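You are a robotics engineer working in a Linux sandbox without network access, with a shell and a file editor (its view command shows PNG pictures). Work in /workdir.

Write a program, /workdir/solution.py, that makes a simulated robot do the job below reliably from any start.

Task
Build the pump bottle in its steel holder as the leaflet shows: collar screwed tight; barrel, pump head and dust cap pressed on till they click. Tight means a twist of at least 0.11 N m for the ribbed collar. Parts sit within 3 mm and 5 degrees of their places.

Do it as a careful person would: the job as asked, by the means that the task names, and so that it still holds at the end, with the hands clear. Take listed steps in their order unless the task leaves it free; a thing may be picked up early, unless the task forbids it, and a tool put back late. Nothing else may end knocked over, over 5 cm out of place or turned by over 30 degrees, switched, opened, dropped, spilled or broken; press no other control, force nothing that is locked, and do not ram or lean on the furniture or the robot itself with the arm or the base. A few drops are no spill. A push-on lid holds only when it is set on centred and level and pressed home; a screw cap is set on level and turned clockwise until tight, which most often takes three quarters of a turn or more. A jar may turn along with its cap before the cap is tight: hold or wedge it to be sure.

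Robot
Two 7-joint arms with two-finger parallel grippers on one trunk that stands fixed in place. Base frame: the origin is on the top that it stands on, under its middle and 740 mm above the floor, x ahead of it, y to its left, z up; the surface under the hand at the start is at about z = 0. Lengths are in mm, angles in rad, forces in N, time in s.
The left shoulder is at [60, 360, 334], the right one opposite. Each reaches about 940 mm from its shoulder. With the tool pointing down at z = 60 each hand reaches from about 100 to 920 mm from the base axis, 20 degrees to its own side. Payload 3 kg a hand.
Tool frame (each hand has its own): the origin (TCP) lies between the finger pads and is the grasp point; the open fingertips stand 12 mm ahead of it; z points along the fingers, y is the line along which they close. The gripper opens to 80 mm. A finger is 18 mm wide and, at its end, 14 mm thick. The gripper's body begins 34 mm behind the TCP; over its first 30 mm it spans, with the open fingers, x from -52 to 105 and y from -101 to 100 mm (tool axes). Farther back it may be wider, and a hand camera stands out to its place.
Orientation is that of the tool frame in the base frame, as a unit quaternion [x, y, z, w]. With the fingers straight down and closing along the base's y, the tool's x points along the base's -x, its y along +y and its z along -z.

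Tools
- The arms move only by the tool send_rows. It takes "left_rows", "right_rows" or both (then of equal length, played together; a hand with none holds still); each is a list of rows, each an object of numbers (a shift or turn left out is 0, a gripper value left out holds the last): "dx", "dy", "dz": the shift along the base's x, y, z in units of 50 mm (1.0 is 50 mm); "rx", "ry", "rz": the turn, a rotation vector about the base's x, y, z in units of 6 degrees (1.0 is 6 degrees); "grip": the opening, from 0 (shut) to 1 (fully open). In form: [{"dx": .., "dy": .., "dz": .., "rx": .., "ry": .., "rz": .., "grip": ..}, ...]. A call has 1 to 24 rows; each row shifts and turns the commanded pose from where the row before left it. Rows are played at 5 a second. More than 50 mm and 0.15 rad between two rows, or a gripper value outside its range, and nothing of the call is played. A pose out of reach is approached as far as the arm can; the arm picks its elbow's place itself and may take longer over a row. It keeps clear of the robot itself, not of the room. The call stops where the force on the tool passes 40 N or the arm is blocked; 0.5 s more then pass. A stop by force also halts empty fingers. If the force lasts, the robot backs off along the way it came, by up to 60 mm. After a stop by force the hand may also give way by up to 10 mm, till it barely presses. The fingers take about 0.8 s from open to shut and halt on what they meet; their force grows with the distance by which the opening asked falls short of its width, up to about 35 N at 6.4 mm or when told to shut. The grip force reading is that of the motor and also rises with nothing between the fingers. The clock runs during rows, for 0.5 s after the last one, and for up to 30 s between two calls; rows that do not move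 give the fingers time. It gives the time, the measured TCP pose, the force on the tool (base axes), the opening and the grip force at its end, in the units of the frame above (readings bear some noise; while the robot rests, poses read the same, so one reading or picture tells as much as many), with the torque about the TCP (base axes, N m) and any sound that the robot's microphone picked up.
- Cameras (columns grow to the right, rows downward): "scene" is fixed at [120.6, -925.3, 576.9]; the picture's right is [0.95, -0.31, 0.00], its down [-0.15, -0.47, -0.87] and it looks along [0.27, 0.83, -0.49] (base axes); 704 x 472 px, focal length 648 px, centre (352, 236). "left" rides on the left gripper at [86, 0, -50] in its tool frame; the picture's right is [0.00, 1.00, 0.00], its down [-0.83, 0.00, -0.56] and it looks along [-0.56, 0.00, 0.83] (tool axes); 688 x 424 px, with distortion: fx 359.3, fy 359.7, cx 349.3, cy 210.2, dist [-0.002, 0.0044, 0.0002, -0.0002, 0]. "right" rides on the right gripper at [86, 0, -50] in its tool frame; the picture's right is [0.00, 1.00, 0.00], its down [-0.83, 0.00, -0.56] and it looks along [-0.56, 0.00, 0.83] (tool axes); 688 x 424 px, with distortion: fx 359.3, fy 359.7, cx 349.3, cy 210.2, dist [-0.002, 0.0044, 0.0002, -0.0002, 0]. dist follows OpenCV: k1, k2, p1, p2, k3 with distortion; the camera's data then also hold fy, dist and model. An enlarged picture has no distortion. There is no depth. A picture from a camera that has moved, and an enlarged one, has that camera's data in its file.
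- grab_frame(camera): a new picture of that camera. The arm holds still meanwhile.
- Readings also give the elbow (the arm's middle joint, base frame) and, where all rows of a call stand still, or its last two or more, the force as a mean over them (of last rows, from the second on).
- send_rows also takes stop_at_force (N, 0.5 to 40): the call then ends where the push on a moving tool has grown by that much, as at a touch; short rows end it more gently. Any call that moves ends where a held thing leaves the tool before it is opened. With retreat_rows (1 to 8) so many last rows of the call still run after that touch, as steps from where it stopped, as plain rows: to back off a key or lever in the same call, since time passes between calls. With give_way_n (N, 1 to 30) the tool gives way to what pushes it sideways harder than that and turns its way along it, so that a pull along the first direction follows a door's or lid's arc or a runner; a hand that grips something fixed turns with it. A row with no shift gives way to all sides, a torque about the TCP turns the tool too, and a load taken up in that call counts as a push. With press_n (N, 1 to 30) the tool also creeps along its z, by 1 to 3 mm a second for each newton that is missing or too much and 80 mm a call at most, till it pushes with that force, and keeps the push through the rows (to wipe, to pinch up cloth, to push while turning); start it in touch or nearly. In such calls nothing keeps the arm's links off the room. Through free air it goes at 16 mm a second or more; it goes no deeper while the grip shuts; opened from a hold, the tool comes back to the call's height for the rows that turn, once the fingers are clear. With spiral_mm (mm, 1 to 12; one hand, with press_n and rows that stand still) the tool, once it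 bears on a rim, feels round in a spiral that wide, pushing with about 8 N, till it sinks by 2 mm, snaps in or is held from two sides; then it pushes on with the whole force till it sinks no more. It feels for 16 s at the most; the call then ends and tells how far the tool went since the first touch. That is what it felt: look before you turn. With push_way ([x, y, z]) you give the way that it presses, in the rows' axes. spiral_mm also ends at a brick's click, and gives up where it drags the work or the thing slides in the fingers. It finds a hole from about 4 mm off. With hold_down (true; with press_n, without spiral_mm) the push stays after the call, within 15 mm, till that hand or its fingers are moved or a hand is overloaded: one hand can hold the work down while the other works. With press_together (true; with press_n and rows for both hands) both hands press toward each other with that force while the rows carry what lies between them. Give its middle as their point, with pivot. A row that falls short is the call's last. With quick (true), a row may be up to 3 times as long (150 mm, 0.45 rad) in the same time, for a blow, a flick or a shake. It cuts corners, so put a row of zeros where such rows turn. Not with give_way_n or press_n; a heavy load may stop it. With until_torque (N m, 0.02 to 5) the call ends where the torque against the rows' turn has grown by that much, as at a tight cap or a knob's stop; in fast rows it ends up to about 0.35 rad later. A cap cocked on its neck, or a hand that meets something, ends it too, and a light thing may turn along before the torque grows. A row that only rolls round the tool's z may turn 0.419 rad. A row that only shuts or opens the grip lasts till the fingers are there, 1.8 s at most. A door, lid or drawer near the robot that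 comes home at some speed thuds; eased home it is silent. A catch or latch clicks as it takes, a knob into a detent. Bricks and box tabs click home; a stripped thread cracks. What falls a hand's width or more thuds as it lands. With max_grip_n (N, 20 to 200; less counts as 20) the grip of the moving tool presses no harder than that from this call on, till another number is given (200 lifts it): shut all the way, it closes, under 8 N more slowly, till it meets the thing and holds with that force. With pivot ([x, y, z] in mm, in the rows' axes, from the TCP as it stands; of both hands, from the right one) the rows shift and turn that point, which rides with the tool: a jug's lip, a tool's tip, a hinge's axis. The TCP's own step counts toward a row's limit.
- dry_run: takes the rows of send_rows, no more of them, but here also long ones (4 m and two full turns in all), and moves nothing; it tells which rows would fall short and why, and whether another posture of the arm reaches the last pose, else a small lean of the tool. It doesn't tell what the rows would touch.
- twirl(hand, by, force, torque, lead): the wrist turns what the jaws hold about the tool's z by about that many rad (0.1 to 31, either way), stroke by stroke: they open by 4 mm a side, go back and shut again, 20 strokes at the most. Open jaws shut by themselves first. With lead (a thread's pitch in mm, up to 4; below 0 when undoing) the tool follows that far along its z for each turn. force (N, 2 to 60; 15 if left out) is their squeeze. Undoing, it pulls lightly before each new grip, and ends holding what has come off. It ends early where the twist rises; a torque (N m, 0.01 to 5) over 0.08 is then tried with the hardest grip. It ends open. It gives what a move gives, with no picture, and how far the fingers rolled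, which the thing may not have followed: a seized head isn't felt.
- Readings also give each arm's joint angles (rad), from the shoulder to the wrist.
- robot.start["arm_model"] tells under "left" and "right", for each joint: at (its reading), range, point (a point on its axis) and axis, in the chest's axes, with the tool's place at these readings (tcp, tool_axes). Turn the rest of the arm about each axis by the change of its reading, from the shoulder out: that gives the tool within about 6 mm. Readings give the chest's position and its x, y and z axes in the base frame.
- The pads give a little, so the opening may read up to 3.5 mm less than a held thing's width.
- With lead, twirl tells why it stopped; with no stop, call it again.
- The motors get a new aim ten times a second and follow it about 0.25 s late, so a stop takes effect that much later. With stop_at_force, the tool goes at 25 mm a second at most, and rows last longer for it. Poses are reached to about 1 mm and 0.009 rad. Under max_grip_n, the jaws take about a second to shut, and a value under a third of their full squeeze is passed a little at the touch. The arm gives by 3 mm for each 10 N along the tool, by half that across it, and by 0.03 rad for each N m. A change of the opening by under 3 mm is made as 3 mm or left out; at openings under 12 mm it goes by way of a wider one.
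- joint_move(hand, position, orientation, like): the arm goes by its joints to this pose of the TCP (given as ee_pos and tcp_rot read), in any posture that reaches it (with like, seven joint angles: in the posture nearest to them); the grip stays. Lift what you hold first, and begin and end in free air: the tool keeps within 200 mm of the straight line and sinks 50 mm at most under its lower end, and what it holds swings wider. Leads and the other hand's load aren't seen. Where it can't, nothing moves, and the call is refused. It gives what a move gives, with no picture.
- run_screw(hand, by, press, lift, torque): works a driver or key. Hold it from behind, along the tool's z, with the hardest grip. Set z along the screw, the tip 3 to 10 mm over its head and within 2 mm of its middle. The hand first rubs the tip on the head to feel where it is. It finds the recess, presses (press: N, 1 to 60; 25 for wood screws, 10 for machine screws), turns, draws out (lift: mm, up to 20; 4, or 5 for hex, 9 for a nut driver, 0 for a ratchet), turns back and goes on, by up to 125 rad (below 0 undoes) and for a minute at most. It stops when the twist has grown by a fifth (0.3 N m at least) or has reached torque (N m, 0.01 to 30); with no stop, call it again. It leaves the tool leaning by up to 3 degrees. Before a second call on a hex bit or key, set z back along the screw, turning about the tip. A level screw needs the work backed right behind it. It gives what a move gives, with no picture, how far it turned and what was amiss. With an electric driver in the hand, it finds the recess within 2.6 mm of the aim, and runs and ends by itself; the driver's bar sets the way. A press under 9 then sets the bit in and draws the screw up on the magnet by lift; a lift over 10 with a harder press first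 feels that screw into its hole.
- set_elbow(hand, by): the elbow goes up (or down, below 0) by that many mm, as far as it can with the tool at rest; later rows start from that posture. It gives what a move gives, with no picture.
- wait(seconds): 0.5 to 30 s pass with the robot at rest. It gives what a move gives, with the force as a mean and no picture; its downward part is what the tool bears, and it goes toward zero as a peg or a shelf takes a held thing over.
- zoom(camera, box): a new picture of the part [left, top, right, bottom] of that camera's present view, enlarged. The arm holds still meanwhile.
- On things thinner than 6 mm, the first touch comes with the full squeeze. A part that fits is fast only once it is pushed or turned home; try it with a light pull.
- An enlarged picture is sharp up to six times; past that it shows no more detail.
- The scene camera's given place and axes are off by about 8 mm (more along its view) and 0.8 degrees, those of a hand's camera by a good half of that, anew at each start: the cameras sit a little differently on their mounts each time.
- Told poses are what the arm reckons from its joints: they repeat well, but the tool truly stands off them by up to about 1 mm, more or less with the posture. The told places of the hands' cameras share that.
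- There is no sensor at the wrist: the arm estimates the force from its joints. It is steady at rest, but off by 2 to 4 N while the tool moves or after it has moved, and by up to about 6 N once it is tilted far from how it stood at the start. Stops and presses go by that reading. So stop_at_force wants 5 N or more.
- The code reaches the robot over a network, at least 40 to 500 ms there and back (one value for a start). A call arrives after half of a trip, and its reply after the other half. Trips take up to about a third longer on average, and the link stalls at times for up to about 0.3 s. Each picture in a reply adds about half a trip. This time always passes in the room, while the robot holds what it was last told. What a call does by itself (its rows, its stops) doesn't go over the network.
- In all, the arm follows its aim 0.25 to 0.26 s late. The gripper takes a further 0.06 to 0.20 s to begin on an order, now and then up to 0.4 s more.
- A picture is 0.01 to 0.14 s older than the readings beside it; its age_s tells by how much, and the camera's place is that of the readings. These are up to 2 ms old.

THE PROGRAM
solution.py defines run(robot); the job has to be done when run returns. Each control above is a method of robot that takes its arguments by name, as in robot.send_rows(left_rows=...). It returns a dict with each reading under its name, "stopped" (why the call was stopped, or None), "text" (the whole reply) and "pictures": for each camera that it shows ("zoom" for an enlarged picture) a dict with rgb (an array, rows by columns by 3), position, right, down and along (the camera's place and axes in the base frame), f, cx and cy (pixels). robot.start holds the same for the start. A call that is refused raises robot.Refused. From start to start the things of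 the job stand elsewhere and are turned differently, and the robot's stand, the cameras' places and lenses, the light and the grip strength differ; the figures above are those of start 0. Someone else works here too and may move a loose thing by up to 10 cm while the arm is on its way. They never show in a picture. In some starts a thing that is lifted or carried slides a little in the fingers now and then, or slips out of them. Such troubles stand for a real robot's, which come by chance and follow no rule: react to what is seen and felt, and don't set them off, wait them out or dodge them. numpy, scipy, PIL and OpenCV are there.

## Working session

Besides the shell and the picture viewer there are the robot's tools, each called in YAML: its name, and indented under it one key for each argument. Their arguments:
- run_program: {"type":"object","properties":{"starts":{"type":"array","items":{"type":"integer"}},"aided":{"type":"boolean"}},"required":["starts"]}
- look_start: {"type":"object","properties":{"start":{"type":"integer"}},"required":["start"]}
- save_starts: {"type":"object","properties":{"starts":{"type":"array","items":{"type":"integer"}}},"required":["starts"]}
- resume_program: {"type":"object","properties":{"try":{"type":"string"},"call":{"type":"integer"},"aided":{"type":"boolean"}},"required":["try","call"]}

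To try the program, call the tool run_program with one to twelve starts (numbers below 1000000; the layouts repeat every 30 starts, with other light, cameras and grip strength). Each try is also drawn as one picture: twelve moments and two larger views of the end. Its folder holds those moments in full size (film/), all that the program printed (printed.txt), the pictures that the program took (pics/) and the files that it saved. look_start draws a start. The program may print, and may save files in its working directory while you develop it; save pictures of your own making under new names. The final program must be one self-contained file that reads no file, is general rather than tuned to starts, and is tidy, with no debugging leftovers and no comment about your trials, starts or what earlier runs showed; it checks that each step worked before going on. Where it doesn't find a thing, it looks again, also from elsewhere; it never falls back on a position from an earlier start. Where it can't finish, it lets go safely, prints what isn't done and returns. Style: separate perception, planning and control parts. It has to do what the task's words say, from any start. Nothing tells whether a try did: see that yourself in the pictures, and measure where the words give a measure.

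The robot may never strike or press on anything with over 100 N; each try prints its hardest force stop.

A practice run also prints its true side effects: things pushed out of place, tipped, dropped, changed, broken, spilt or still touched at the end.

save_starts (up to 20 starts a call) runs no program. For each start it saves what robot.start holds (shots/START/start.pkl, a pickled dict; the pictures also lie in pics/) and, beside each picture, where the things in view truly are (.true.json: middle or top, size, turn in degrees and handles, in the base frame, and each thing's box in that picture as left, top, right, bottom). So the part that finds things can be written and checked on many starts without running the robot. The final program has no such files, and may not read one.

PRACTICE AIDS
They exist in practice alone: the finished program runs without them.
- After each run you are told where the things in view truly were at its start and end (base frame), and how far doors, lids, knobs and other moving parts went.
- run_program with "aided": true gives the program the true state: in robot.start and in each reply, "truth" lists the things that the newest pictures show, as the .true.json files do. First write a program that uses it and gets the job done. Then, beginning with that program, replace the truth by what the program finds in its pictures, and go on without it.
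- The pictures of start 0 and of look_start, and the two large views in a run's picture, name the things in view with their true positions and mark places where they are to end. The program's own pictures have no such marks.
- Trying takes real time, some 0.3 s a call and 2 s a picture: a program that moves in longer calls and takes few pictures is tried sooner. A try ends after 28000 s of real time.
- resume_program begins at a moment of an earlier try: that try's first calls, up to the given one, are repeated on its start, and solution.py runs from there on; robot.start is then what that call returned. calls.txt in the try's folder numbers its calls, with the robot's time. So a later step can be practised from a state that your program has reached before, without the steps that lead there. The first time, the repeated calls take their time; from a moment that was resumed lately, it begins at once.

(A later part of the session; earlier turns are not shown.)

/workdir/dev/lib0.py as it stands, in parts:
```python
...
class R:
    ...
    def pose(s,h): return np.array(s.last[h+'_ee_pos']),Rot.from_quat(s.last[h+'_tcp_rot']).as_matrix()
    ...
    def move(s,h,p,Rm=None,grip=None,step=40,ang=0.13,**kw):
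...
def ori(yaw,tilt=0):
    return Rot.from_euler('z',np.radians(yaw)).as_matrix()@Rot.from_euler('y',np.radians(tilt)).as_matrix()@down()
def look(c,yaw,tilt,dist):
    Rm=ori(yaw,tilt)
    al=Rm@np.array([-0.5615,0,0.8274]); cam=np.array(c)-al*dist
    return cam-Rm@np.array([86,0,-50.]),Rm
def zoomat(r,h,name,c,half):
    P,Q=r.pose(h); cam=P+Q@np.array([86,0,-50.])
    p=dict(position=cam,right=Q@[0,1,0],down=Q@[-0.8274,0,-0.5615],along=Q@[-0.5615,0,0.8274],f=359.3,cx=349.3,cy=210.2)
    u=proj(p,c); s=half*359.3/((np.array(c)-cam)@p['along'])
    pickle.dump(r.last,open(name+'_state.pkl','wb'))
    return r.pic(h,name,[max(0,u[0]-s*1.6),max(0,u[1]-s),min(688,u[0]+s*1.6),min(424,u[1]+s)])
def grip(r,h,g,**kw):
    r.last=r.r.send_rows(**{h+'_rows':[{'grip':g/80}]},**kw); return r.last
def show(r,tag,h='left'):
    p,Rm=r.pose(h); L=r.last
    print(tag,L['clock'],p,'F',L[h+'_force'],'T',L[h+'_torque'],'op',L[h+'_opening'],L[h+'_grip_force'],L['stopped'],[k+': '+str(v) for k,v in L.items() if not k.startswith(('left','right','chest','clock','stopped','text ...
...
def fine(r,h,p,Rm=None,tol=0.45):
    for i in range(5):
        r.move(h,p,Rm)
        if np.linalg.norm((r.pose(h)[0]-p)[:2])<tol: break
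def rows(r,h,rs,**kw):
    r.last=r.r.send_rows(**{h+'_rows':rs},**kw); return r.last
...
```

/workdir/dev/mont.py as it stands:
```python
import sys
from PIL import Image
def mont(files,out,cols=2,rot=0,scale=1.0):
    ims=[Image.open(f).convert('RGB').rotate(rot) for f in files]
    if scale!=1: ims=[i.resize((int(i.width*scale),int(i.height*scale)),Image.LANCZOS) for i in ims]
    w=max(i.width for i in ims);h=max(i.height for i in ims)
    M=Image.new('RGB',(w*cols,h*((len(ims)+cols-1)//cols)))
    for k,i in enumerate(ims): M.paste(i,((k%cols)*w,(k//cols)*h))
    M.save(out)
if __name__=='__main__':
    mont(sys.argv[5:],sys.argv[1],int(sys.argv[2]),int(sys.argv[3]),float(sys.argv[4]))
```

View /workdir/runs/018_start22/film.png

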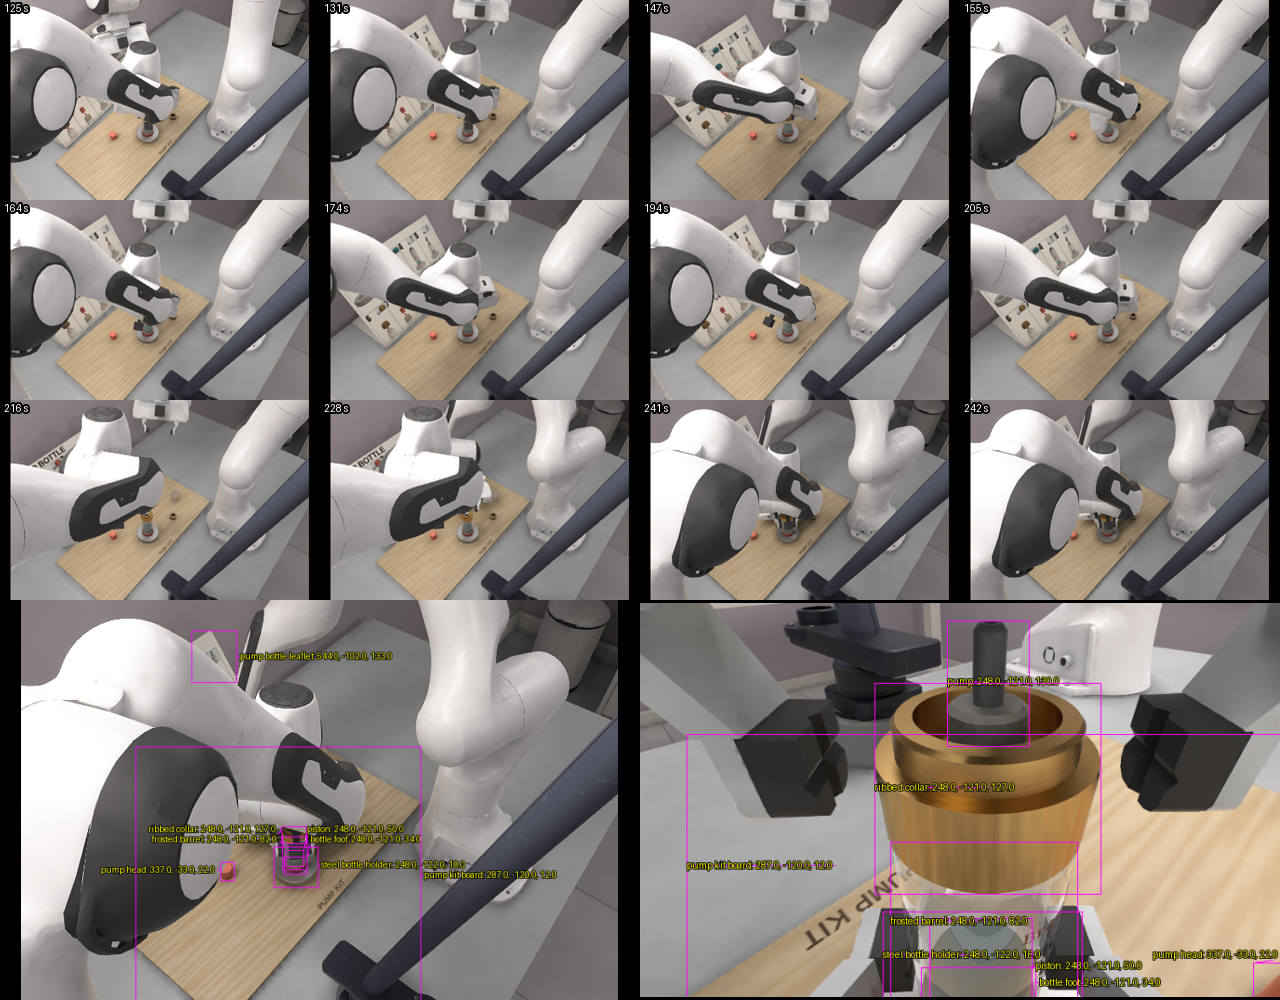

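```bash
cd /workdir; cat dev/lib0.py > solution.py; cat >> solution.py <<'EOF'
def st(r):
    o=r.r.grab_frame(camera='right')
    T={t['name'].split()[-1]:t for t in o['truth']}
    return 'rel',(T['collar']['yaw']-T['barrel']['yaw'])%360,T['barrel']['yaw'],T['collar']['yaw'],T['collar']['foot_top_z']
def run(robot):
    r=R(robot)
    grip(r,'left',0); show(r,'grip')
    r.last=robot.wait(seconds=1); show(r,'   H','right'); print(st(r))
    for k in range(36):
        rows(r,'left',[{'rz':-1.5/6}]+[{}]*3); hd=r.last.get('heard'); r.last=robot.wait(seconds=0.5)
        print(k,'S',r.last['left_torque'],r.last['left_force'],'H',r.last['right_torque'],r.last['right_force'],hd,r.last.get('heard'), round(np.degrees(np.arctan2(r.pose('left')[1][1,0],r.pose('left')[1][0,0])),1),st(r))
EOF
```

```text
(no output)
```

resume_program:
  try: "018_start22"
  call: 173
  aided: true

```text
start 22: the program ran to its end; ended at 349 s after 111 calls; force stops 0; side effects: pump barrel is still touched; pump collar is still touched; picture: runs/019_start22/film.png
truly, at the start (base frame, mm): steel bottle holder middle [247.0, -120.0, 18.0], turned -90.0 degrees; bottle foot middle [227.0, 64.0, 24.0], turned 114.0 degrees; piston middle [162.0, -91.0, 16.0], turned 65.0 degrees; pump middle [279.0, -45.0, 32.0], turned -55.0 degrees; frosted barrel middle [337.0, 30.0, 54.0], turned -90.0 degrees; ribbed collar middle [214.0, -208.0, 21.0], turned 121.0 degrees; pump head middle [337.0, -33.0, 22.0], turned 131.0 degrees; dust cap middle [270.0, -318.0, 27.0], turned -117.0 degrees; pump bottle leaflet middle [529.0, -120.0, 133.0], turned -90.0 degrees; pump kit board middle [287.0, -120.0, 12.0], turned -90.0 degrees
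truly, at the end (base frame, mm): steel bottle holder middle [248.0, -121.0, 18.0], turned -90.0 degrees; bottle foot middle [247.0, -121.0, 34.0], turned -101.0 degrees; piston middle [248.0, -120.0, 51.0], turned -172.0 degrees; pump middle [248.0, -120.0, 130.0], turned 42.0 degrees; frosted barrel middle [247.0, -120.0, 82.0], turned 100.0 degrees; ribbed collar middle [248.0, -120.0, 127.0], turned 86.0 degrees; pump head middle [337.0, -33.0, 22.0], turned 131.0 degrees; pump kit board middle [287.0, -120.0, 12.0], turned -90.0 degrees; pump bottle leaflet middle [544.0, -102.0, 133.0], turned -87.0 degrees
2, -0.15] [7.6, -1.1, 2.3] None None 107.2 ('rel', 346.0, 101.0, 87.0, [115.0, 140.0])
19 S [-0.14, 0.08, 0.22] [-1.3, -1.0, 0.6] H [-0.15, 0.01, -0.09] [7.3, -1.6, 1.9] None None 105.6 ('rel', 346.0, 101.0, 87.0, [115.0, 140.0])
20 S [-0.2, 0.02, 0.26] [-2.5, -1.6, 0.9] H [-0.19, 0.06, -0.08] [7.9, -1.1, 2.1] None None 104.1 ('rel', 346.0, 101.0, 87.0, [115.0, 140.0])
21 S [-0.13, 0.08, 0.12] [-2.3, -0.4, 0.8] H [-0.14, -0.05, -0.04] [7.9, -2.8, 2.2] None None 102.3 ('rel', 346.0, 101.0, 87.0, [115.0, 140.0])
22 S [-0.08, -0.1, 0.24] [-2.7, -0.2, -1.0] H [-0.23, -0.05, 0.0] [6.5, -2.9, 3.2] None None 100.6 ('rel', 346.0, 101.0, 87.0, [115.0, 140.0])
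23 S [-0.04, 0.0, 0.36] [-3.6, -2.0, 0.0] H [-0.07, 0.01, -0.11] [7.0, -1.4, 2.2] None None 99.7 ('rel', 346.0, 101.0, 87.0, [115.0, 140.0])
24 S [-0.08, 0.0, 0.58] [-2.6, 0.4, 1.2] H [0.0, 0.04, -0.03] [7.2, -1.4, 1.4] None None 98.0 ('rel', 346.0, 101.0, 87.0, [115.0, 139.0])
25 S [-0.07, -0.15, 0.55] [-3.6, -1.0, 1.6] H [-0.1, 0.0, -0.25] [6.3, -1.2, 3.7] None None 96.6 ('rel', 345.0, 101.0, 86.0, [115.0, 139.0])
26 S [-0.09, -0.16, 0.69] [-4.1, -2.3, 0.7] H [-0.18, -0.05, -0.58] [6.0, -2.5, 3.4] None None 95.7 ('rel', 346.0, 100.0, 86.0, [115.0, 140.0])
27 S [-0.18, -0.17, 0.7] [-4.0, -1.6, 1.3] H [-0.2, -0.08, -0.52] [5.9, -2.4, 3.7] None None 94.1 ('rel', 346.0, 100.0, 86.0, [115.0, 140.0])
28 S [0.0, -0.09, 0.61] [-4.5, -3.4, 0.1] H [-0.27, -0.15, -0.52] [5.8, -2.2, 4.4] None None 92.4 ('rel', 346.0, 100.0, 86.0, [115.0, 140.0])
29 S [0.08, -0.15, 0.59] [-3.0, -0.8, 0.6] H [-0.11, -0.07, -0.4] [5.2, -3.4, 2.9] None None 90.8 ('rel', 346.0, 100.0, 86.0, [115.0, 139.0])
30 S [0.05, 0.08, 0.5] [-1.9, -1.2, 1.2] H [-0.16, -0.03, -0.43] [5.7, -3.1, 3.2] None None 89.5 ('rel', 346.0, 100.0, 86.0, [115.0, 140.0])
31 S [-0.09, -0.07, 0.32] [-2.4, 0.0, 0.9] H [-0.15, -0.08, -0.35] [4.9, -3.3, 3.1] None None 87.6 ('rel', 346.0, 100.0, 86.0, [115.0, 139.0])
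32 S [0.05, -0.2, 0.43] [-4.4, -1.0, 0.1] H [-0.12, -0.01, -0.13] [6.4, -1.5, 3.0] None None 86.2 ('rel', 346.0, 100.0, 86.0, [115.0, 140.0])
33 S [0.08, -0.2, 0.42] [-3.8, -0.9, 0.4] H [-0.05, 0.03, -0.05] [6.3, -1.7, 1.8] None None 84.6 ('rel', 346.0, 100.0, 86.0, [115.0, 140.0])
34 S [0.13, -0.13, 0.31] [-3.4, -1.4, 1.2] H [-0.06, 0.05, -0.05] [6.6, -1.4, 2.0] None None 83.1 ('rel', 346.0, 100.0, 86.0, [115.0, 140.0])
35 S [-0.25, -0.08, 0.39] [-3.2, -0.2, -0.3] H [-0.05, 0.07, 0.0] [6.7, -1.3, 1.5] None None 81.2 ('rel', 346.0, 100.0, 86.0, [115.0, 140.0])
```

```bash
cd /workdir; cat runs/019_start22/printed.txt | sed "s/\['stops so far.*//" | cut -c1-200
```

```text
grip 242.9 [ 247.6 -121.3  133.6] F [-1.0, 2.0, 0.7] T [-0.2, -0.18, 0.08] op 39.4 30.8 None 
   H 244.6 [ 251.4 -124.7   69. ] F [4.4, -3.4, 3.6] T [-0.12, -0.29, 0.01] op 38.8 31.0 None 
('rel', 346.0, 107.0, 93.0, [115.0, 139.0])
0 S [-0.03, -0.13, 0.23] [-0.3, 1.4, 0.3] H [-0.18, -0.31, 0.03] [5.1, -2.1, 4.0] None None 134.0 ('rel', 346.0, 106.0, 92.0, [115.0, 139.0])
1 S [-0.14, -0.13, 0.35] [-1.3, 0.9, 0.6] H [-0.18, -0.3, 0.01] [5.0, -2.1, 3.9] None None 132.6 ('rel', 346.0, 104.0, 90.0, [115.0, 139.0])
2 S [-0.11, 0.03, 0.54] [-1.2, 0.1, 0.1] H [-0.21, -0.3, -0.03] [4.8, -2.1, 4.0] None None 131.0 ('rel', 346.0, 104.0, 90.0, [115.0, 139.0])
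3 S [-0.06, 0.03, 0.39] [-0.8, 0.8, 0.4] H [-0.18, -0.32, 0.06] [5.0, -1.9, 4.0] None None 129.4 ('rel', 346.0, 104.0, 90.0, [115.0, 139.0])
4 S [-0.08, -0.09, 0.15] [-2.1, -0.1, -0.1] H [-0.28, -0.38, 0.03] [5.2, -1.6, 5.1] None None 127.6 ('rel', 345.0, 105.0, 90.0, [115.0, 139.0])
5 S [0.0, -0.22, 0.19] [-2.2, -0.1, -0.8] H [-0.3, -0.41, 0.04] [4.7, -2.0, 5.3] None None 126.4 ('rel', 345.0, 105.0, 90.0, [115.0, 139.0])
6 S [-0.16, -0.31, 0.33] [-1.4, -0.5, 0.8] H [-0.32, -0.42, -0.13] [4.4, -1.7, 5.5] None None 125.1 ('rel', 346.0, 104.0, 90.0, [115.0, 139.0])
7 S [-0.24, -0.31, 0.55] [-2.2, -0.1, 0.9] H [-0.26, -0.4, -0.23] [4.5, -1.8, 5.3] None None 123.9 ('rel', 346.0, 104.0, 90.0, [115.0, 139.0])
8 S [-0.28, -0.21, 0.71] [-1.4, -0.8, 1.4] H [-0.23, -0.35, -0.25] [4.3, -1.3, 4.6] None None 122.4 ('rel', 346.0, 103.0, 89.0, [115.0, 139.0])
9 S [-0.14, -0.11, 0.72] [-1.8, 0.2, -0.3] H [-0.24, -0.31, -0.31] [5.1, -1.8, 4.3] None None 121.1 ('rel', 346.0, 102.0, 88.0, [115.0, 139.0])
10 S [-0.03, -0.11, 0.79] [-1.6, -0.5, -0.5] H [-0.23, -0.31, -0.36] [5.0, -2.2, 4.4] None None 119.3 ('rel', 346.0, 101.0, 87.0, [115.0, 139.0])
11 S [-0.19, -0.08, 0.71] [-3.1, -1.0, -0.8] H [-0.18, -0.23, -0.43] [6.3, -2.1, 3.8] None None 117.7 ('rel', 345.0, 101.0, 86.0, [115.0, 140.0])
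12 S [-0.12, -0.2, 0.73] [-2.9, -0.6, -0.5] H [-0.2, -0.25, -0.4] [6.1, -2.3, 3.8] None None 116.8 ('rel', 345.0, 101.0, 86.0, [115.0, 140.0])
13 S [-0.02, -0.16, 0.53] [-3.1, -1.2, -0.1] H [-0.15, -0.19, -0.25] [7.8, -1.8, 3.1] None None 114.8 ('rel', 346.0, 101.0, 87.0, [115.0, 140.0])
14 S [0.01, -0.15, 0.69] [-2.4, -1.4, 0.2] H [-0.14, -0.17, -0.21] [7.3, -1.9, 3.0] None None 113.3 ('rel', 346.0, 101.0, 87.0, [115.0, 140.0])
15 S [0.06, -0.06, 0.51] [-2.5, -1.9, -0.1] H [-0.16, -0.12, -0.1] [7.8, -1.3, 2.6] None None 111.6 ('rel', 346.0, 101.0, 87.0, [115.0, 140.0])
16 S [0.16, 0.03, 0.61] [-3.4, -3.5, -0.4] H [-0.18, 0.0, -0.22] [7.6, -1.2, 2.2] None None 110.2 ('rel', 346.0, 101.0, 87.0, [115.0, 140.0])
17 S [0.08, -0.06, 0.29] [-1.5, -2.4, 0.4] H [-0.14, -0.04, -0.16] [6.9, -1.7, 2.1] None None 108.6 ('rel', 346.0, 101.0, 87.0, [115.0, 140.0])
18 S [0.12, -0.02, 0.31] [-2.5, -2.9, 0.8] H [-0.19, 0.02, -0.15] [7.6, -1.1, 2.3] None None 107.2 ('rel', 346.0, 101.0, 87.0, [115.0, 140.0])
19 S [-0.14, 0.08, 0.22] [-1.3, -1.0, 0.6] H [-0.15, 0.01, -0.09] [7.3, -1.6, 1.9] None None 105.6 ('rel', 346.0, 101.0, 87.0, [115.0, 140.0])
20 S [-0.2, 0.02, 0.26] [-2.5, -1.6, 0.9] H [-0.19, 0.06, -0.08] [7.9, -1.1, 2.1] None None 104.1 ('rel', 346.0, 101.0, 87.0, [115.0, 140.0])
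21 S [-0.13, 0.08, 0.12] [-2.3, -0.4, 0.8] H [-0.14, -0.05, -0.04] [7.9, -2.8, 2.2] None None 102.3 ('rel', 346.0, 101.0, 87.0, [115.0, 140.0])
22 S [-0.08, -0.1, 0.24] [-2.7, -0.2, -1.0] H [-0.23, -0.05, 0.0] [6.5, -2.9, 3.2] None None 100.6 ('rel', 346.0, 101.0, 87.0, [115.0, 140.0])
23 S [-0.04, 0.0, 0.36] [-3.6, -2.0, 0.0] H [-0.07, 0.01, -0.11] [7.0, -1.4, 2.2] None None 99.7 ('rel', 346.0, 101.0, 87.0, [115.0, 140.0])
24 S [-0.08, 0.0, 0.58] [-2.6, 0.4, 1.2] H [0.0, 0.04, -0.03] [7.2, -1.4, 1.4] None None 98.0 ('rel', 346.0, 101.0, 87.0, [115.0, 139.0])
25 S [-0.07, -0.15, 0.55] [-3.6, -1.0, 1.6] H [-0.1, 0.0, -0.25] [6.3, -1.2, 3.7] None None 96.6 ('rel', 345.0, 101.0, 86.0, [115.0, 139.0])
26 S [-0.09, -0.16, 0.69] [-4.1, -2.3, 0.7] H [-0.18, -0.05, -0.58] [6.0, -2.5, 3.4] None None 95.7 ('rel', 346.0, 100.0, 86.0, [115.0, 140.0])
27 S [-0.18, -0.17, 0.7] [-4.0, -1.6, 1.3] H [-0.2, -0.08, -0.52] [5.9, -2.4, 3.7] None None 94.1 ('rel', 346.0, 100.0, 86.0, [115.0, 140.0])
28 S [0.0, -0.09, 0.61] [-4.5, -3.4, 0.1] H [-0.27, -0.15, -0.52] [5.8, -2.2, 4.4] None None 92.4 ('rel', 346.0, 100.0, 86.0, [115.0, 140.0])
29 S [0.08, -0.15, 0.59] [-3.0, -0.8, 0.6] H [-0.11, -0.07, -0.4] [5.2, -3.4, 2.9] None None 90.8 ('rel', 346.0, 100.0, 86.0, [115.0, 139.0])
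30 S [0.05, 0.08, 0.5] [-1.9, -1.2, 1.2] H [-0.16, -0.03, -0.43] [5.7, -3.1, 3.2] None None 89.5 ('rel', 346.0, 100.0, 86.0, [115.0, 140.0])
31 S [-0.09, -0.07, 0.32] [-2.4, 0.0, 0.9] H [-0.15, -0.08, -0.35] [4.9, -3.3, 3.1] None None 87.6 ('rel', 346.0, 100.0, 86.0, [115.0, 139.0])
32 S [0.05, -0.2, 0.43] [-4.4, -1.0, 0.1] H [-0.12, -0.01, -0.13] [6.4, -1.5, 3.0] None None 86.2 ('rel', 346.0, 100.0, 86.0, [115.0, 140.0])
33 S [0.08, -0.2, 0.42] [-3.8, -0.9, 0.4] H [-0.05, 0.03, -0.05] [6.3, -1.7, 1.8] None None 84.6 ('rel', 346.0, 100.0, 86.0, [115.0, 140.0])
34 S [0.13, -0.13, 0.31] [-3.4, -1.4, 1.2] H [-0.06, 0.05, -0.05] [6.6, -1.4, 2.0] None None 83.1 ('rel', 346.0, 100.0, 86.0, [115.0, 140.0])
35 S [-0.25, -0.08, 0.39] [-3.2, -0.2, -0.3] H [-0.05, 0.07, 0.0] [6.7, -1.3, 1.5] None None 81.2 ('rel', 346.0, 100.0, 86.0, [115.0, 140.0])
```

```bash
cd /workdir; cat dev/lib0.py > solution.py; cat >> solution.py <<'EOF'
def st(r):
    o=r.r.grab_frame(camera='right')
    print('      ',[(t['name'].split()[-1],t['centre'],t['yaw'],t['tilt'],t['foot_top_z']) for t in o['truth'] if t['name'].split()[-1] in('pump','collar','head','cap')])
def run(robot):
    r=R(robot); A=np.array([247.7,-121.0,0])
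    r.move('left',A+[0,0,200]); r.move('left',A+[-20,120,300])
    grip(r,'right',60); P,Q=r.pose('right'); r.move('right',P-35*Q[:,2]); r.move('right',P-35*Q[:,2]+[0,0,150]); show(r,'up','right')
    p,Rm=look([247,-120,140],120,-38,330)
    r.last=robot.joint_move(hand='right',position=p.tolist(),orientation=Rot.from_matrix(Rm).as_quat().tolist()); show(r,'watch','right')
    for n,c,z,w,yaw,top in [('head',[337.4,-33],31,24,41,153),('cap',[270,-318],42,40,-45,160)]:
        if n=='cap': r.move('right',[400,-560,380])
        r.move('left',[c[0],c[1],250],ori(yaw),grip=(w+16)/80); zoomat(r,'left',n+'_see',[c[0],c[1],20],40)
        r.move('left',[c[0],c[1],z+35]); zoomat(r,'left',n+'_see2',[c[0],c[1],20],30); fine(r,'left',[c[0],c[1],z])
        grip(r,'left',0); show(r,n); zg=r.pose('left')[0][2]-9
        r.move('left',[c[0],c[1],230]); r.move('left',A+[0,0,230],ori(-45))
        if n=='cap': r.move('right',p,Rm)
        fine(r,'left',A+[0,0,top+zg+5]); show(r,'hover')
        zoomat(r,'left',n+'_hover',A+[0,0,top],45); zoomat(r,'right',n+'_hoverR',A+[0,0,top],45)
        rows(r,'left',[{'dz':-2/50}]*24,stop_at_force=7); show(r,'touch'); print('   base at',r.pose('left')[0][2]-zg); st(r)
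        zoomat(r,'right',n+'_touch',A+[0,0,top-10],45)
        for f in (5,10,15,20,25,30):
            rows(r,'left',[{}]*10,press_n=f); show(r,'press%d'%f); print('   base at',r.pose('left')[0][2]-zg); st(r)
        zoomat(r,'right',n+'_press',A+[0,0,top-10],45)
        rows(r,'left',[{}]*10,press_n=2); show(r,'relief'); print('   base at',r.pose('left')[0][2]-zg)
        grip(r,'left',w+12); show(r,'open'); q=r.pose('left')[0]; r.move('left',[q[0],q[1],260]); st(r)
        zoomat(r,'right',n+'_done',A+[0,0,top-10],45); zoomat(r,'left',n+'_doneL',A+[0,0,top-10],45)
EOF
```

```text
(no output)
```

resume_program:
  try: "018_start22"
  call: 173
  aided: true

```text
start 22: the program ran to its end; ended at 344 s after 79 calls; force stops 0; side effects: none; picture: runs/020_start22/film.png
truly, at the start (base frame, mm): steel bottle holder middle [247.0, -120.0, 18.0], turned -90.0 degrees; bottle foot middle [227.0, 64.0, 24.0], turned 114.0 degrees; piston middle [162.0, -91.0, 16.0], turned 65.0 degrees; pump middle [279.0, -45.0, 32.0], turned -55.0 degrees; frosted barrel middle [337.0, 30.0, 54.0], turned -90.0 degrees; ribbed collar middle [214.0, -208.0, 21.0], turned 121.0 degrees; pump head middle [337.0, -33.0, 22.0], turned 131.0 degrees; dust cap middle [270.0, -318.0, 27.0], turned -117.0 degrees; pump bottle leaflet middle [529.0, -120.0, 133.0], turned -90.0 degrees; pump kit board middle [287.0, -120.0, 12.0], turned -90.0 degrees
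truly, at the end (base frame, mm): steel bottle holder middle [248.0, -122.0, 18.0], turned -90.0 degrees; bottle foot middle [248.0, -122.0, 34.0], turned -95.0 degrees; piston middle [248.0, -122.0, 50.0], turned -166.0 degrees; pump middle [248.0, -122.0, 130.0], turned 47.0 degrees; frosted barrel middle [248.0, -122.0, 82.0], turned 106.0 degrees; ribbed collar middle [248.0, -122.0, 127.0], turned 92.0 degrees; pump head middle [249.0, -124.0, 149.0], turned 44.0 degrees; dust cap middle [270.0, -318.0, 27.0], turned -117.0 degrees; pump kit board middle [287.0, -120.0, 12.0], turned -90.0 degrees; pump bottle leaflet middle [544.0, -102.0, 133.0], turned -87.0 degrees
] op 0.0 21.3 None ['stops so far: 2, the hardest at 57 N']
   base at 60.69999999999999
       [('pump', [247.0, -122.0, 130.0], 47.0, 0, [107.0, 153.0]), ('collar', [247.0, -122.0, 127.0], 92.0, 0, [115.0, 139.0]), ('head', [248.0, -123.0, 150.0], 44.0, 1, [137.0, 163.0]), ('cap', [270.0, -318.0, 27.0], -117.0, 0, [9.0, 45.0])]
press15 327.8 [ 248.5 -120.9  240.9] F [-0.8, 0.7, -0.5] T [-0.02, 0.04, 0.15] op 0.0 20.9 None ['stops so far: 2, the hardest at 57 N']
   base at 0.9000000000000057
       [('pump', [247.0, -122.0, 130.0], 47.0, 0, [107.0, 153.0]), ('collar', [247.0, -122.0, 127.0], 92.0, 0, [115.0, 139.0]), ('head', [248.0, -123.0, 150.0], 44.0, 1, [137.0, 163.0]), ('cap', [270.0, -318.0, 27.0], -117.0, 0, [9.0, 45.0])]
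press20 330.7 [ 248.3 -120.6  185.7] F [-0.6, 1.1, 1.2] T [-0.2, 0.0, 0.36] op 0.0 21.2 None ['stops so far: 2, the hardest at 57 N']
   base at -54.30000000000001
       [('pump', [247.0, -122.0, 130.0], 47.0, 0, [107.0, 153.0]), ('collar', [247.0, -122.0, 127.0], 92.0, 0, [115.0, 139.0]), ('head', [248.0, -123.0, 150.0], 44.0, 1, [137.0, 163.0]), ('cap', [270.0, -318.0, 27.0], -117.0, 0, [9.0, 45.0])]
press25 333.7 [ 249.7 -123.6  174. ] F [-1.0, 2.5, 24.4] T [-0.17, 0.06, 0.03] op 0.0 21.4 None ['stops so far: 2, the hardest at 57 N']
   base at -66.0
       [('pump', [248.0, -125.0, 129.0], 47.0, 1, [106.0, 153.0]), ('collar', [248.0, -124.0, 127.0], 92.0, 1, [114.0, 139.0]), ('head', [250.0, -126.0, 149.0], 44.0, 1, [135.0, 162.0]), ('cap', [270.0, -318.0, 27.0], -117.0, 0, [9.0, 45.0])]
press30 336.6 [ 249.5 -123.9  173.7] F [-1.7, 3.2, 29.4] T [-0.11, -0.07, 0.08] op 0.0 21.3 None ['stops so far: 2, the hardest at 57 N']
   base at -66.30000000000001
       [('pump', [248.0, -125.0, 129.0], 47.0, 1, [106.0, 153.0]), ('collar', [248.0, -124.0, 127.0], 92.0, 1, [114.0, 139.0]), ('head', [250.0, -127.0, 148.0], 44.0, 1, [135.0, 162.0]), ('cap', [270.0, -318.0, 27.0], -117.0, 0, [9.0, 45.0])]
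relief 340.0 [ 247.6 -120.6  174.7] F [-1.3, -0.7, 2.5] T [0.01, -0.07, 0.07] op 0.0 21.6 None ['stops so far: 2, the hardest at 57 N']
   base at -65.30000000000001
open 341.4 [ 248.  -120.7  174.5] F [-1.5, 0.0, 2.8] T [-0.24, -0.09, 0.07] op 52.0 0.0 None ['stops so far: 2, the hardest at 57 N']
       [('pump', [248.0, -123.0, 130.0], 47.0, 0, [107.0, 153.0]), ('collar', [248.0, -122.0, 127.0], 92.0, 0, [115.0, 139.0]), ('head', [250.0, -124.0, 150.0], 44.0, 2, [136.0, 163.0]), ('cap', [270.0, -318.0, 27.0], -117.0, 0, [9.0, 45.0])]
```

```bash
cd /workdir; cat runs/020_start22/printed.txt | sed "s/, *'stops so far.*//; s/\['stops so far.*//" | cut -c1-260
```

```text
up 247.3 [ 276.3 -148.8  219.4] F [4.9, -1.2, 0.9] T [0.11, -0.24, 0.09] op 59.8 0.0 None 
watch 251.1 [ 354.6 -306.4  254.7] F [1.3, -1.7, 1.2] T [0.19, 0.09, 0.08] op 59.8 0.0 None 
head 259.0 [337.5 -32.8  31.2] F [-1.2, 0.3, 0.5] T [-0.12, -0.13, 0.04] op 23.1 31.6 None 
hover 264.8 [ 247.9 -121.   180.5] F [-0.3, -0.6, 1.3] T [-0.02, 0.1, 0.11] op 23.1 31.2 None 
touch 268.5 [ 247.6 -121.3  165.7] F [-0.7, -1.5, -0.9] T [0.11, -0.03, 0.04] op 23.1 31.1 stopped in row 11 (left hand): the force on the tool changed by as much as was asked; the commanded pose now lies on the row's line, as far along as the tool got 
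   base at 143.5
       [('pump', [248.0, -121.0, 130.0], 47.0, 0, [107.0, 153.0]), ('collar', [247.0, -122.0, 127.0], 92.0, 0, [115.0, 139.0]), ('head', [247.0, -121.0, 156.0], 44.0, 1, [143.0, 170.0]), ('cap', [270.0, -318.0, 27.0], -117.0, 0, [9.0, 45.0])]
press5 271.9 [ 247.7 -121.2  164.4] F [-0.9, -0.5, 5.5] T [-0.09, -0.11, 0.09] op 23.1 31.2 None 
   base at 142.20000000000002
       [('pump', [246.0, -120.0, 130.0], 47.0, 1, [107.0, 153.0]), ('collar', [247.0, -120.0, 127.0], 92.0, 1, [115.0, 139.0]), ('head', [247.0, -121.0, 155.0], 44.0, 1, [142.0, 168.0]), ('cap', [270.0, -318.0, 27.0], -117.0, 0, [9.0, 45.0])]
press10 274.8 [ 248.2 -121.3  163.8] F [-1.9, -0.2, 10.0] T [-0.1, -0.19, 0.1] op 23.1 31.2 None 
   base at 141.60000000000002
       [('pump', [247.0, -120.0, 130.0], 47.0, 1, [106.0, 153.0]), ('collar', [247.0, -120.0, 127.0], 92.0, 1, [115.0, 139.0]), ('head', [248.0, -121.0, 154.0], 44.0, 1, [141.0, 168.0]), ('cap', [270.0, -318.0, 27.0], -117.0, 0, [9.0, 45.0])]
press15 277.8 [ 248.4 -122.2  159.7] F [-1.0, 1.3, 11.7] T [-0.26, 0.15, 0.17] op 23.1 30.9 None ['heard: snap'
   base at 137.5
       [('pump', [247.0, -121.0, 130.0], 47.0, 0, [106.0, 153.0]), ('collar', [247.0, -121.0, 127.0], 92.0, 0, [115.0, 139.0]), ('head', [248.0, -122.0, 150.0], 44.0, 1, [137.0, 164.0]), ('cap', [270.0, -318.0, 27.0], -117.0, 0, [9.0, 45.0])]
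press20 280.7 [ 248.5 -123.1  158.7] F [-1.8, 0.3, 19.4] T [-0.1, -0.12, 0.18] op 23.1 31.4 None 
   base at 136.5
       [('pump', [247.0, -121.0, 129.0], 47.0, 0, [106.0, 152.0]), ('collar', [247.0, -121.0, 127.0], 92.0, 0, [115.0, 139.0]), ('head', [248.0, -123.0, 149.0], 44.0, 1, [136.0, 163.0]), ('cap', [270.0, -318.0, 27.0], -117.0, 0, [9.0, 45.0])]
press25 283.6 [ 249.2 -123.8  158.5] F [-2.1, 0.0, 24.5] T [-0.03, -0.13, 0.1] op 23.1 30.8 None 
   base at 136.3
       [('pump', [248.0, -122.0, 129.0], 47.0, 0, [106.0, 152.0]), ('collar', [248.0, -122.0, 127.0], 92.0, 0, [114.0, 139.0]), ('head', [249.0, -124.0, 149.0], 44.0, 1, [136.0, 163.0]), ('cap', [270.0, -318.0, 27.0], -117.0, 0, [9.0, 45.0])]
press30 286.6 [ 249.1 -124.7  158.5] F [-1.9, 0.8, 28.7] T [-0.06, -0.11, 0.07] op 23.1 31.3 None 
   base at 136.3
       [('pump', [248.0, -123.0, 129.0], 47.0, 0, [106.0, 152.0]), ('collar', [248.0, -123.0, 127.0], 92.0, 0, [114.0, 139.0]), ('head', [249.0, -124.0, 149.0], 44.0, 1, [136.0, 163.0]), ('cap', [270.0, -318.0, 27.0], -117.0, 0, [9.0, 45.0])]
relief 289.9 [ 248.1 -121.1  159.3] F [-2.3, -0.6, 2.0] T [0.03, -0.31, -0.05] op 23.1 30.8 None 
   base at 137.10000000000002
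open 291.0 [ 247.6 -120.4  158.2] F [-2.4, 0.8, -1.7] T [-0.2, -0.25, -0.03] op 36.0 0.0 None 
       [('pump', [247.0, -122.0, 130.0], 47.0, 0, [107.0, 153.0]), ('collar', [247.0, -122.0, 127.0], 92.0, 0, [115.0, 139.0]), ('head', [248.0, -123.0, 150.0], 44.0, 1, [137.0, 163.0]), ('cap', [270.0, -318.0, 27.0], -117.0, 0, [9.0, 45.0])]
cap 304.8 [ 266.5 -288.2  249. ] F [-1.4, 0.3, 0.7] T [-0.08, -0.1, 0.18] op 0.0 21.4 None 
hover 312.1 [ 247.9 -120.9  404. ] F [-3.2, -0.2, 0.9] T [-0.09, -0.32, -0.01] op 0.0 20.8 None 
touch 318.6 [ 248.  -121.3  356.2] F [-1.9, 0.5, 0.3] T [-0.15, -0.19, 0.09] op 0.0 20.9 None 
   base at 116.19999999999999
       [('pump', [247.0, -122.0, 130.0], 47.0, 0, [107.0, 153.0]), ('collar', [247.0, -122.0, 127.0], 92.0, 0, [115.0, 139.0]), ('head', [248.0, -123.0, 150.0], 44.0, 1, [137.0, 163.0]), ('cap', [270.0, -318.0, 27.0], -117.0, 0, [9.0, 45.0])]
press5 321.9 [ 248.  -121.3  334. ] F [-1.6, 0.1, 0.1] T [-0.1, -0.08, 0.1] op 0.0 20.9 None 
   base at 94.0
       [('pump', [247.0, -122.0, 130.0], 47.0, 0, [107.0, 153.0]), ('collar', [247.0, -122.0, 127.0], 92.0, 0, [115.0, 139.0]), ('head', [248.0, -123.0, 150.0], 44.0, 1, [137.0, 163.0]), ('cap', [270.0, -318.0, 27.0], -117.0, 0, [9.0, 45.0])]
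press10 324.9 [ 248.5 -120.5  300.7] F [-0.7, -0.4, -0.1] T [0.01, -0.05, 0.17] op 0.0 21.3 None 
   base at 60.69999999999999
       [('pump', [247.0, -122.0, 130.0], 47.0, 0, [107.0, 153.0]), ('collar', [247.0, -122.0, 127.0], 92.0, 0, [115.0, 139.0]), ('head', [248.0, -123.0, 150.0], 44.0, 1, [137.0, 163.0]), ('cap', [270.0, -318.0, 27.0], -117.0, 0, [9.0, 45.0])]
press15 327.8 [ 248.5 -120.9  240.9] F [-0.8, 0.7, -0.5] T [-0.02, 0.04, 0.15] op 0.0 20.9 None 
   base at 0.9000000000000057
       [('pump', [247.0, -122.0, 130.0], 47.0, 0, [107.0, 153.0]), ('collar', [247.0, -122.0, 127.0], 92.0, 0, [115.0, 139.0]), ('head', [248.0, -123.0, 150.0], 44.0, 1, [137.0, 163.0]), ('cap', [270.0, -318.0, 27.0], -117.0, 0, [9.0, 45.0])]
press20 330.7 [ 248.3 -120.6  185.7] F [-0.6, 1.1, 1.2] T [-0.2, 0.0, 0.36] op 0.0 21.2 None 
   base at -54.30000000000001
       [('pump', [247.0, -122.0, 130.0], 47.0, 0, [107.0, 153.0]), ('collar', [247.0, -122.0, 127.0], 92.0, 0, [115.0, 139.0]), ('head', [248.0, -123.0, 150.0], 44.0, 1, [137.0, 163.0]), ('cap', [270.0, -318.0, 27.0], -117.0, 0, [9.0, 45.0])]
press25 333.7 [ 249.7 -123.6  174. ] F [-1.0, 2.5, 24.4] T [-0.17, 0.06, 0.03] op 0.0 21.4 None 
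   base at -66.0
       [('pump', [248.0, -125.0, 129.0], 47.0, 1, [106.0, 153.0]), ('collar', [248.0, -124.0, 127.0], 92.0, 1, [114.0, 139.0]), ('head', [250.0, -126.0, 149.0], 44.0, 1, [135.0, 162.0]), ('cap', [270.0, -318.0, 27.0], -117.0, 0, [9.0, 45.0])]
press30 336.6 [ 249.5 -123.9  173.7] F [-1.7, 3.2, 29.4] T [-0.11, -0.07, 0.08] op 0.0 21.3 None 
   base at -66.30000000000001
       [('pump', [248.0, -125.0, 129.0], 47.0, 1, [106.0, 153.0]), ('collar', [248.0, -124.0, 127.0], 92.0, 1, [114.0, 139.0]), ('head', [250.0, -127.0, 148.0], 44.0, 1, [135.0, 162.0]), ('cap', [270.0, -318.0, 27.0], -117.0, 0, [9.0, 45.0])]
relief 340.0 [ 247.6 -120.6  174.7] F [-1.3, -0.7, 2.5] T [0.01, -0.07, 0.07] op 0.0 21.6 None 
   base at -65.30000000000001
open 341.4 [ 248.  -120.7  174.5] F [-1.5, 0.0, 2.8] T [-0.24, -0.09, 0.07] op 52.0 0.0 None 
       [('pump', [248.0, -123.0, 130.0], 47.0, 0, [107.0, 153.0]), ('collar', [248.0, -122.0, 127.0], 92.0, 0, [115.0, 139.0]), ('head', [250.0, -124.0, 150.0], 44.0, 2, [136.0, 163.0]), ('cap', [270.0, -318.0, 27.0], -117.0, 0, [9.0, 45.0])]
```

```bash
cd /workdir; cd runs/020_start22; python3 ../../dev/mont.py /tmp/m.png 3 0 0.66 head_see.png head_see2.png head_hover.png head_hoverR.png head_touch.png head_press.png head_done.png head_doneL.png cap_see.png; grep -n "" calls.txt | sed -n '205,222p'
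```

```text
205:205 286.7 s grab_frame
206:206 287.0 s zoom
207:207 289.9 s send_rows
208:208 291.0 s send_rows
209:209 292.3 s send_rows
210:210 292.4 s grab_frame
211:211 292.7 s zoom
212:212 293.1 s zoom
213:213 295.7 s send_rows
214:214 297.3 s send_rows
215:215 297.5 s zoom
216:216 298.7 s send_rows
217:217 298.8 s zoom
218:218 300.0 s send_rows
219:219 300.9 s send_rows
220:220 301.8 s send_rows
221:221 302.6 s send_rows
222:222 303.5 s send_rows
```

View /tmp/m.png

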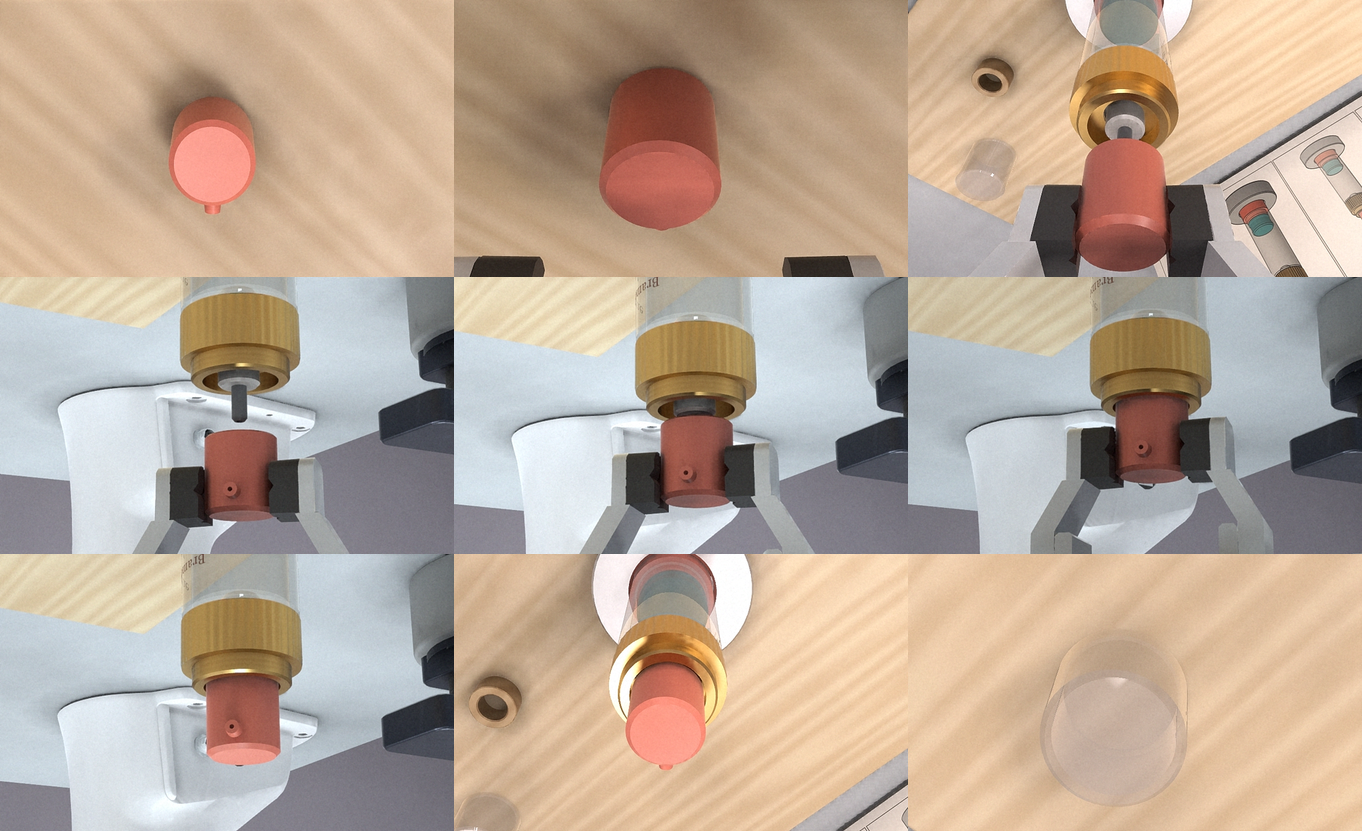

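```bash
cd /workdir; cat dev/lib0.py > solution.py; cat >> solution.py <<'EOF'
def st(r):
    o=r.r.grab_frame(camera='left')
    print('      ',[(t['name'].split()[-1],t['centre'],t['yaw'],t['tilt'],t['foot_top_z']) for t in o['truth'] if t['name'].split()[-1] in('pump','collar','head','cap')])
def run(robot):
    r=R.__new__(R); r.r=robot; r.last=robot.wait(seconds=0.5); A=np.array([247.7,-122.0,0])
    p,Rm=r.pose('right'); q0=r.last['right_joint angles']; print(q0)
    r.last=robot.joint_move(hand='right',position=[250,-780,380],orientation=Rot.from_matrix(ori(-60)).as_quat().tolist(),like=[1.1,0,0,1.9,0,1.3,0]); show(r,'park','right'); print(r.last['right_joint angles'])
    for n,c,z,w,yaw,top in [('cap',[270,-318],42,40,-45,164)]:
        r.move('left',[c[0],c[1],250],ori(yaw),grip=(w+16)/80)
        r.move('left',[c[0],c[1],z+35]); zoomat(r,'left',n+'_see2',[c[0],c[1],20],30); fine(r,'left',[c[0],c[1],z])
        grip(r,'left',0); show(r,n); zg=r.pose('left')[0][2]-9
        r.move('left',[c[0],c[1],230]); r.move('left',A+[0,0,230],ori(-45))
        r.last=robot.joint_move(hand='right',position=p.tolist(),orientation=Rot.from_matrix(Rm).as_quat().tolist(),like=q0)
        fine(r,'left',A+[0,0,top+zg+5]); show(r,'hover')
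        zoomat(r,'left',n+'_hover',A+[0,0,top],45); zoomat(r,'right',n+'_hoverR',A+[0,0,top],45)
        rows(r,'left',[{'dz':-2/50}]*24,stop_at_force=7); show(r,'touch'); print('   base at',r.pose('left')[0][2]-zg); st(r)
        zoomat(r,'right',n+'_touch',A+[0,0,top-10],45)
        for f in (5,10,15,20,25,30):
            rows(r,'left',[{}]*10,press_n=f); show(r,'press%d'%f); print('   base at',r.pose('left')[0][2]-zg); st(r)
        zoomat(r,'right',n+'_press',A+[0,0,top-10],45)
        rows(r,'left',[{}]*10,press_n=2); show(r,'relief'); print('   base at',r.pose('left')[0][2]-zg)
        grip(r,'left',w+12); show(r,'open'); q=r.pose('left')[0]; r.move('left',[q[0],q[1],260]); st(r)
        zoomat(r,'right',n+'_done',A+[0,0,top-10],45); zoomat(r,'left',n+'_doneL',A+[0,0,top-10],45)
EOF
```

```text
(no output)
```

resume_program:
  try: "020_start22"
  call: 212
  aided: true

```text
start 22: the program ran to its end; ended at 346 s after 39 calls; force stops 1, the hardest at 57 N; side effects: none; picture: runs/021_start22/film.png
truly, at the start (base frame, mm): steel bottle holder middle [247.0, -120.0, 18.0], turned -90.0 degrees; bottle foot middle [227.0, 64.0, 24.0], turned 114.0 degrees; piston middle [162.0, -91.0, 16.0], turned 65.0 degrees; pump middle [279.0, -45.0, 32.0], turned -55.0 degrees; frosted barrel middle [337.0, 30.0, 54.0], turned -90.0 degrees; ribbed collar middle [214.0, -208.0, 21.0], turned 121.0 degrees; pump head middle [337.0, -33.0, 22.0], turned 131.0 degrees; dust cap middle [270.0, -318.0, 27.0], turned -117.0 degrees; pump bottle leaflet middle [529.0, -120.0, 133.0], turned -90.0 degrees; pump kit board middle [287.0, -120.0, 12.0], turned -90.0 degrees
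truly, at the end (base frame, mm): steel bottle holder middle [248.0, -122.0, 18.0], turned -90.0 degrees; bottle foot middle [247.0, -122.0, 34.0], turned -96.0 degrees; piston middle [248.0, -122.0, 50.0], turned -167.0 degrees; frosted barrel middle [247.0, -122.0, 82.0], turned 105.0 degrees; ribbed collar middle [247.0, -122.0, 127.0], turned 91.0 degrees; pump head middle [248.0, -123.0, 150.0], turned 43.0 degrees; dust cap middle [247.0, -122.0, 151.0], turned -118.0 degrees; pump kit board middle [287.0, -120.0, 12.0], turned -90.0 degrees; pump bottle leaflet middle [544.0, -102.0, 133.0], turned -87.0 degrees
-0.21, -0.13, 0.06] op 39.4 30.7 None ['stops so far: 2, the hardest at 57 N']
   base at 132.9
       [('pump', [248.0, -122.0, 130.0], 47.0, 0, [107.0, 153.0]), ('collar', [248.0, -123.0, 127.0], 92.0, 0, [115.0, 139.0]), ('head', [249.0, -124.0, 150.0], 44.0, 1, [136.0, 163.0]), ('cap', [249.0, -123.0, 152.0], -117.0, 0, [133.0, 170.0])]
press15 330.3 [ 248.7 -123.9  165.9] F [-0.7, 1.7, 14.3] T [-0.07, 0.13, 0.08] op 39.4 31.0 None ['stops so far: 2, the hardest at 57 N']
   base at 132.9
       [('pump', [248.0, -123.0, 130.0], 47.0, 1, [106.0, 153.0]), ('collar', [248.0, -123.0, 127.0], 92.0, 1, [114.0, 139.0]), ('head', [249.0, -125.0, 150.0], 44.0, 1, [136.0, 163.0]), ('cap', [249.0, -124.0, 151.0], -117.0, 1, [133.0, 169.0])]
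press20 333.2 [ 248.7 -124.3  163.2] F [1.0, 2.4, 18.8] T [0.04, 0.15, 0.06] op 39.1 30.7 None ['heard: snap', 'stops so far: 2, the hardest at 57 N']
   base at 130.2
       [('pump', [248.0, -124.0, 130.0], 47.0, 1, [106.0, 153.0]), ('collar', [249.0, -124.0, 127.0], 92.0, 1, [114.0, 139.0]), ('head', [249.0, -125.0, 150.0], 44.0, 1, [136.0, 163.0]), ('cap', [249.0, -124.0, 150.0], -118.0, 1, [132.0, 169.0])]
press25 336.1 [ 249.3 -124.3  161.7] F [0.6, 2.8, 26.0] T [-0.04, 0.13, 0.03] op 39.4 31.2 None ['stops so far: 2, the hardest at 57 N']
   base at 128.7
       [('pump', [248.0, -124.0, 129.0], 46.0, 1, [106.0, 153.0]), ('collar', [249.0, -124.0, 127.0], 91.0, 1, [114.0, 139.0]), ('head', [250.0, -125.0, 149.0], 43.0, 1, [136.0, 163.0]), ('cap', [249.0, -124.0, 150.0], -118.0, 1, [132.0, 169.0])]
press30 339.1 [ 249.3 -124.9  161.7] F [-0.1, 3.5, 29.7] T [-0.05, 0.07, 0.09] op 39.4 31.8 None ['stops so far: 2, the hardest at 57 N']
   base at 128.7
       [('pump', [249.0, -124.0, 129.0], 46.0, 1, [106.0, 153.0]), ('collar', [249.0, -124.0, 127.0], 91.0, 1, [114.0, 139.0]), ('head', [250.0, -126.0, 149.0], 43.0, 2, [136.0, 163.0]), ('cap', [249.0, -125.0, 150.0], -118.0, 1, [132.0, 169.0])]
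relief 342.4 [ 247.8 -122.2  162.1] F [-0.2, 0.0, 2.2] T [-0.03, -0.17, -0.11] op 39.4 31.1 None ['stops so far: 2, the hardest at 57 N']
   base at 129.1
open 343.6 [ 247.9 -122.3  161.1] F [-1.2, 0.0, -0.9] T [0.02, -0.15, -0.08] op 52.4 0.0 None ['stops so far: 2, the hardest at 57 N']
       [('pump', [247.0, -122.0, 130.0], 46.0, 0, [107.0, 153.0]), ('collar', [247.0, -122.0, 127.0], 91.0, 0, [115.0, 139.0]), ('head', [248.0, -123.0, 150.0], 43.0, 0, [137.0, 163.0]), ('cap', [247.0, -122.0, 151.0], -118.0, 0, [133.0, 169.0])]
```

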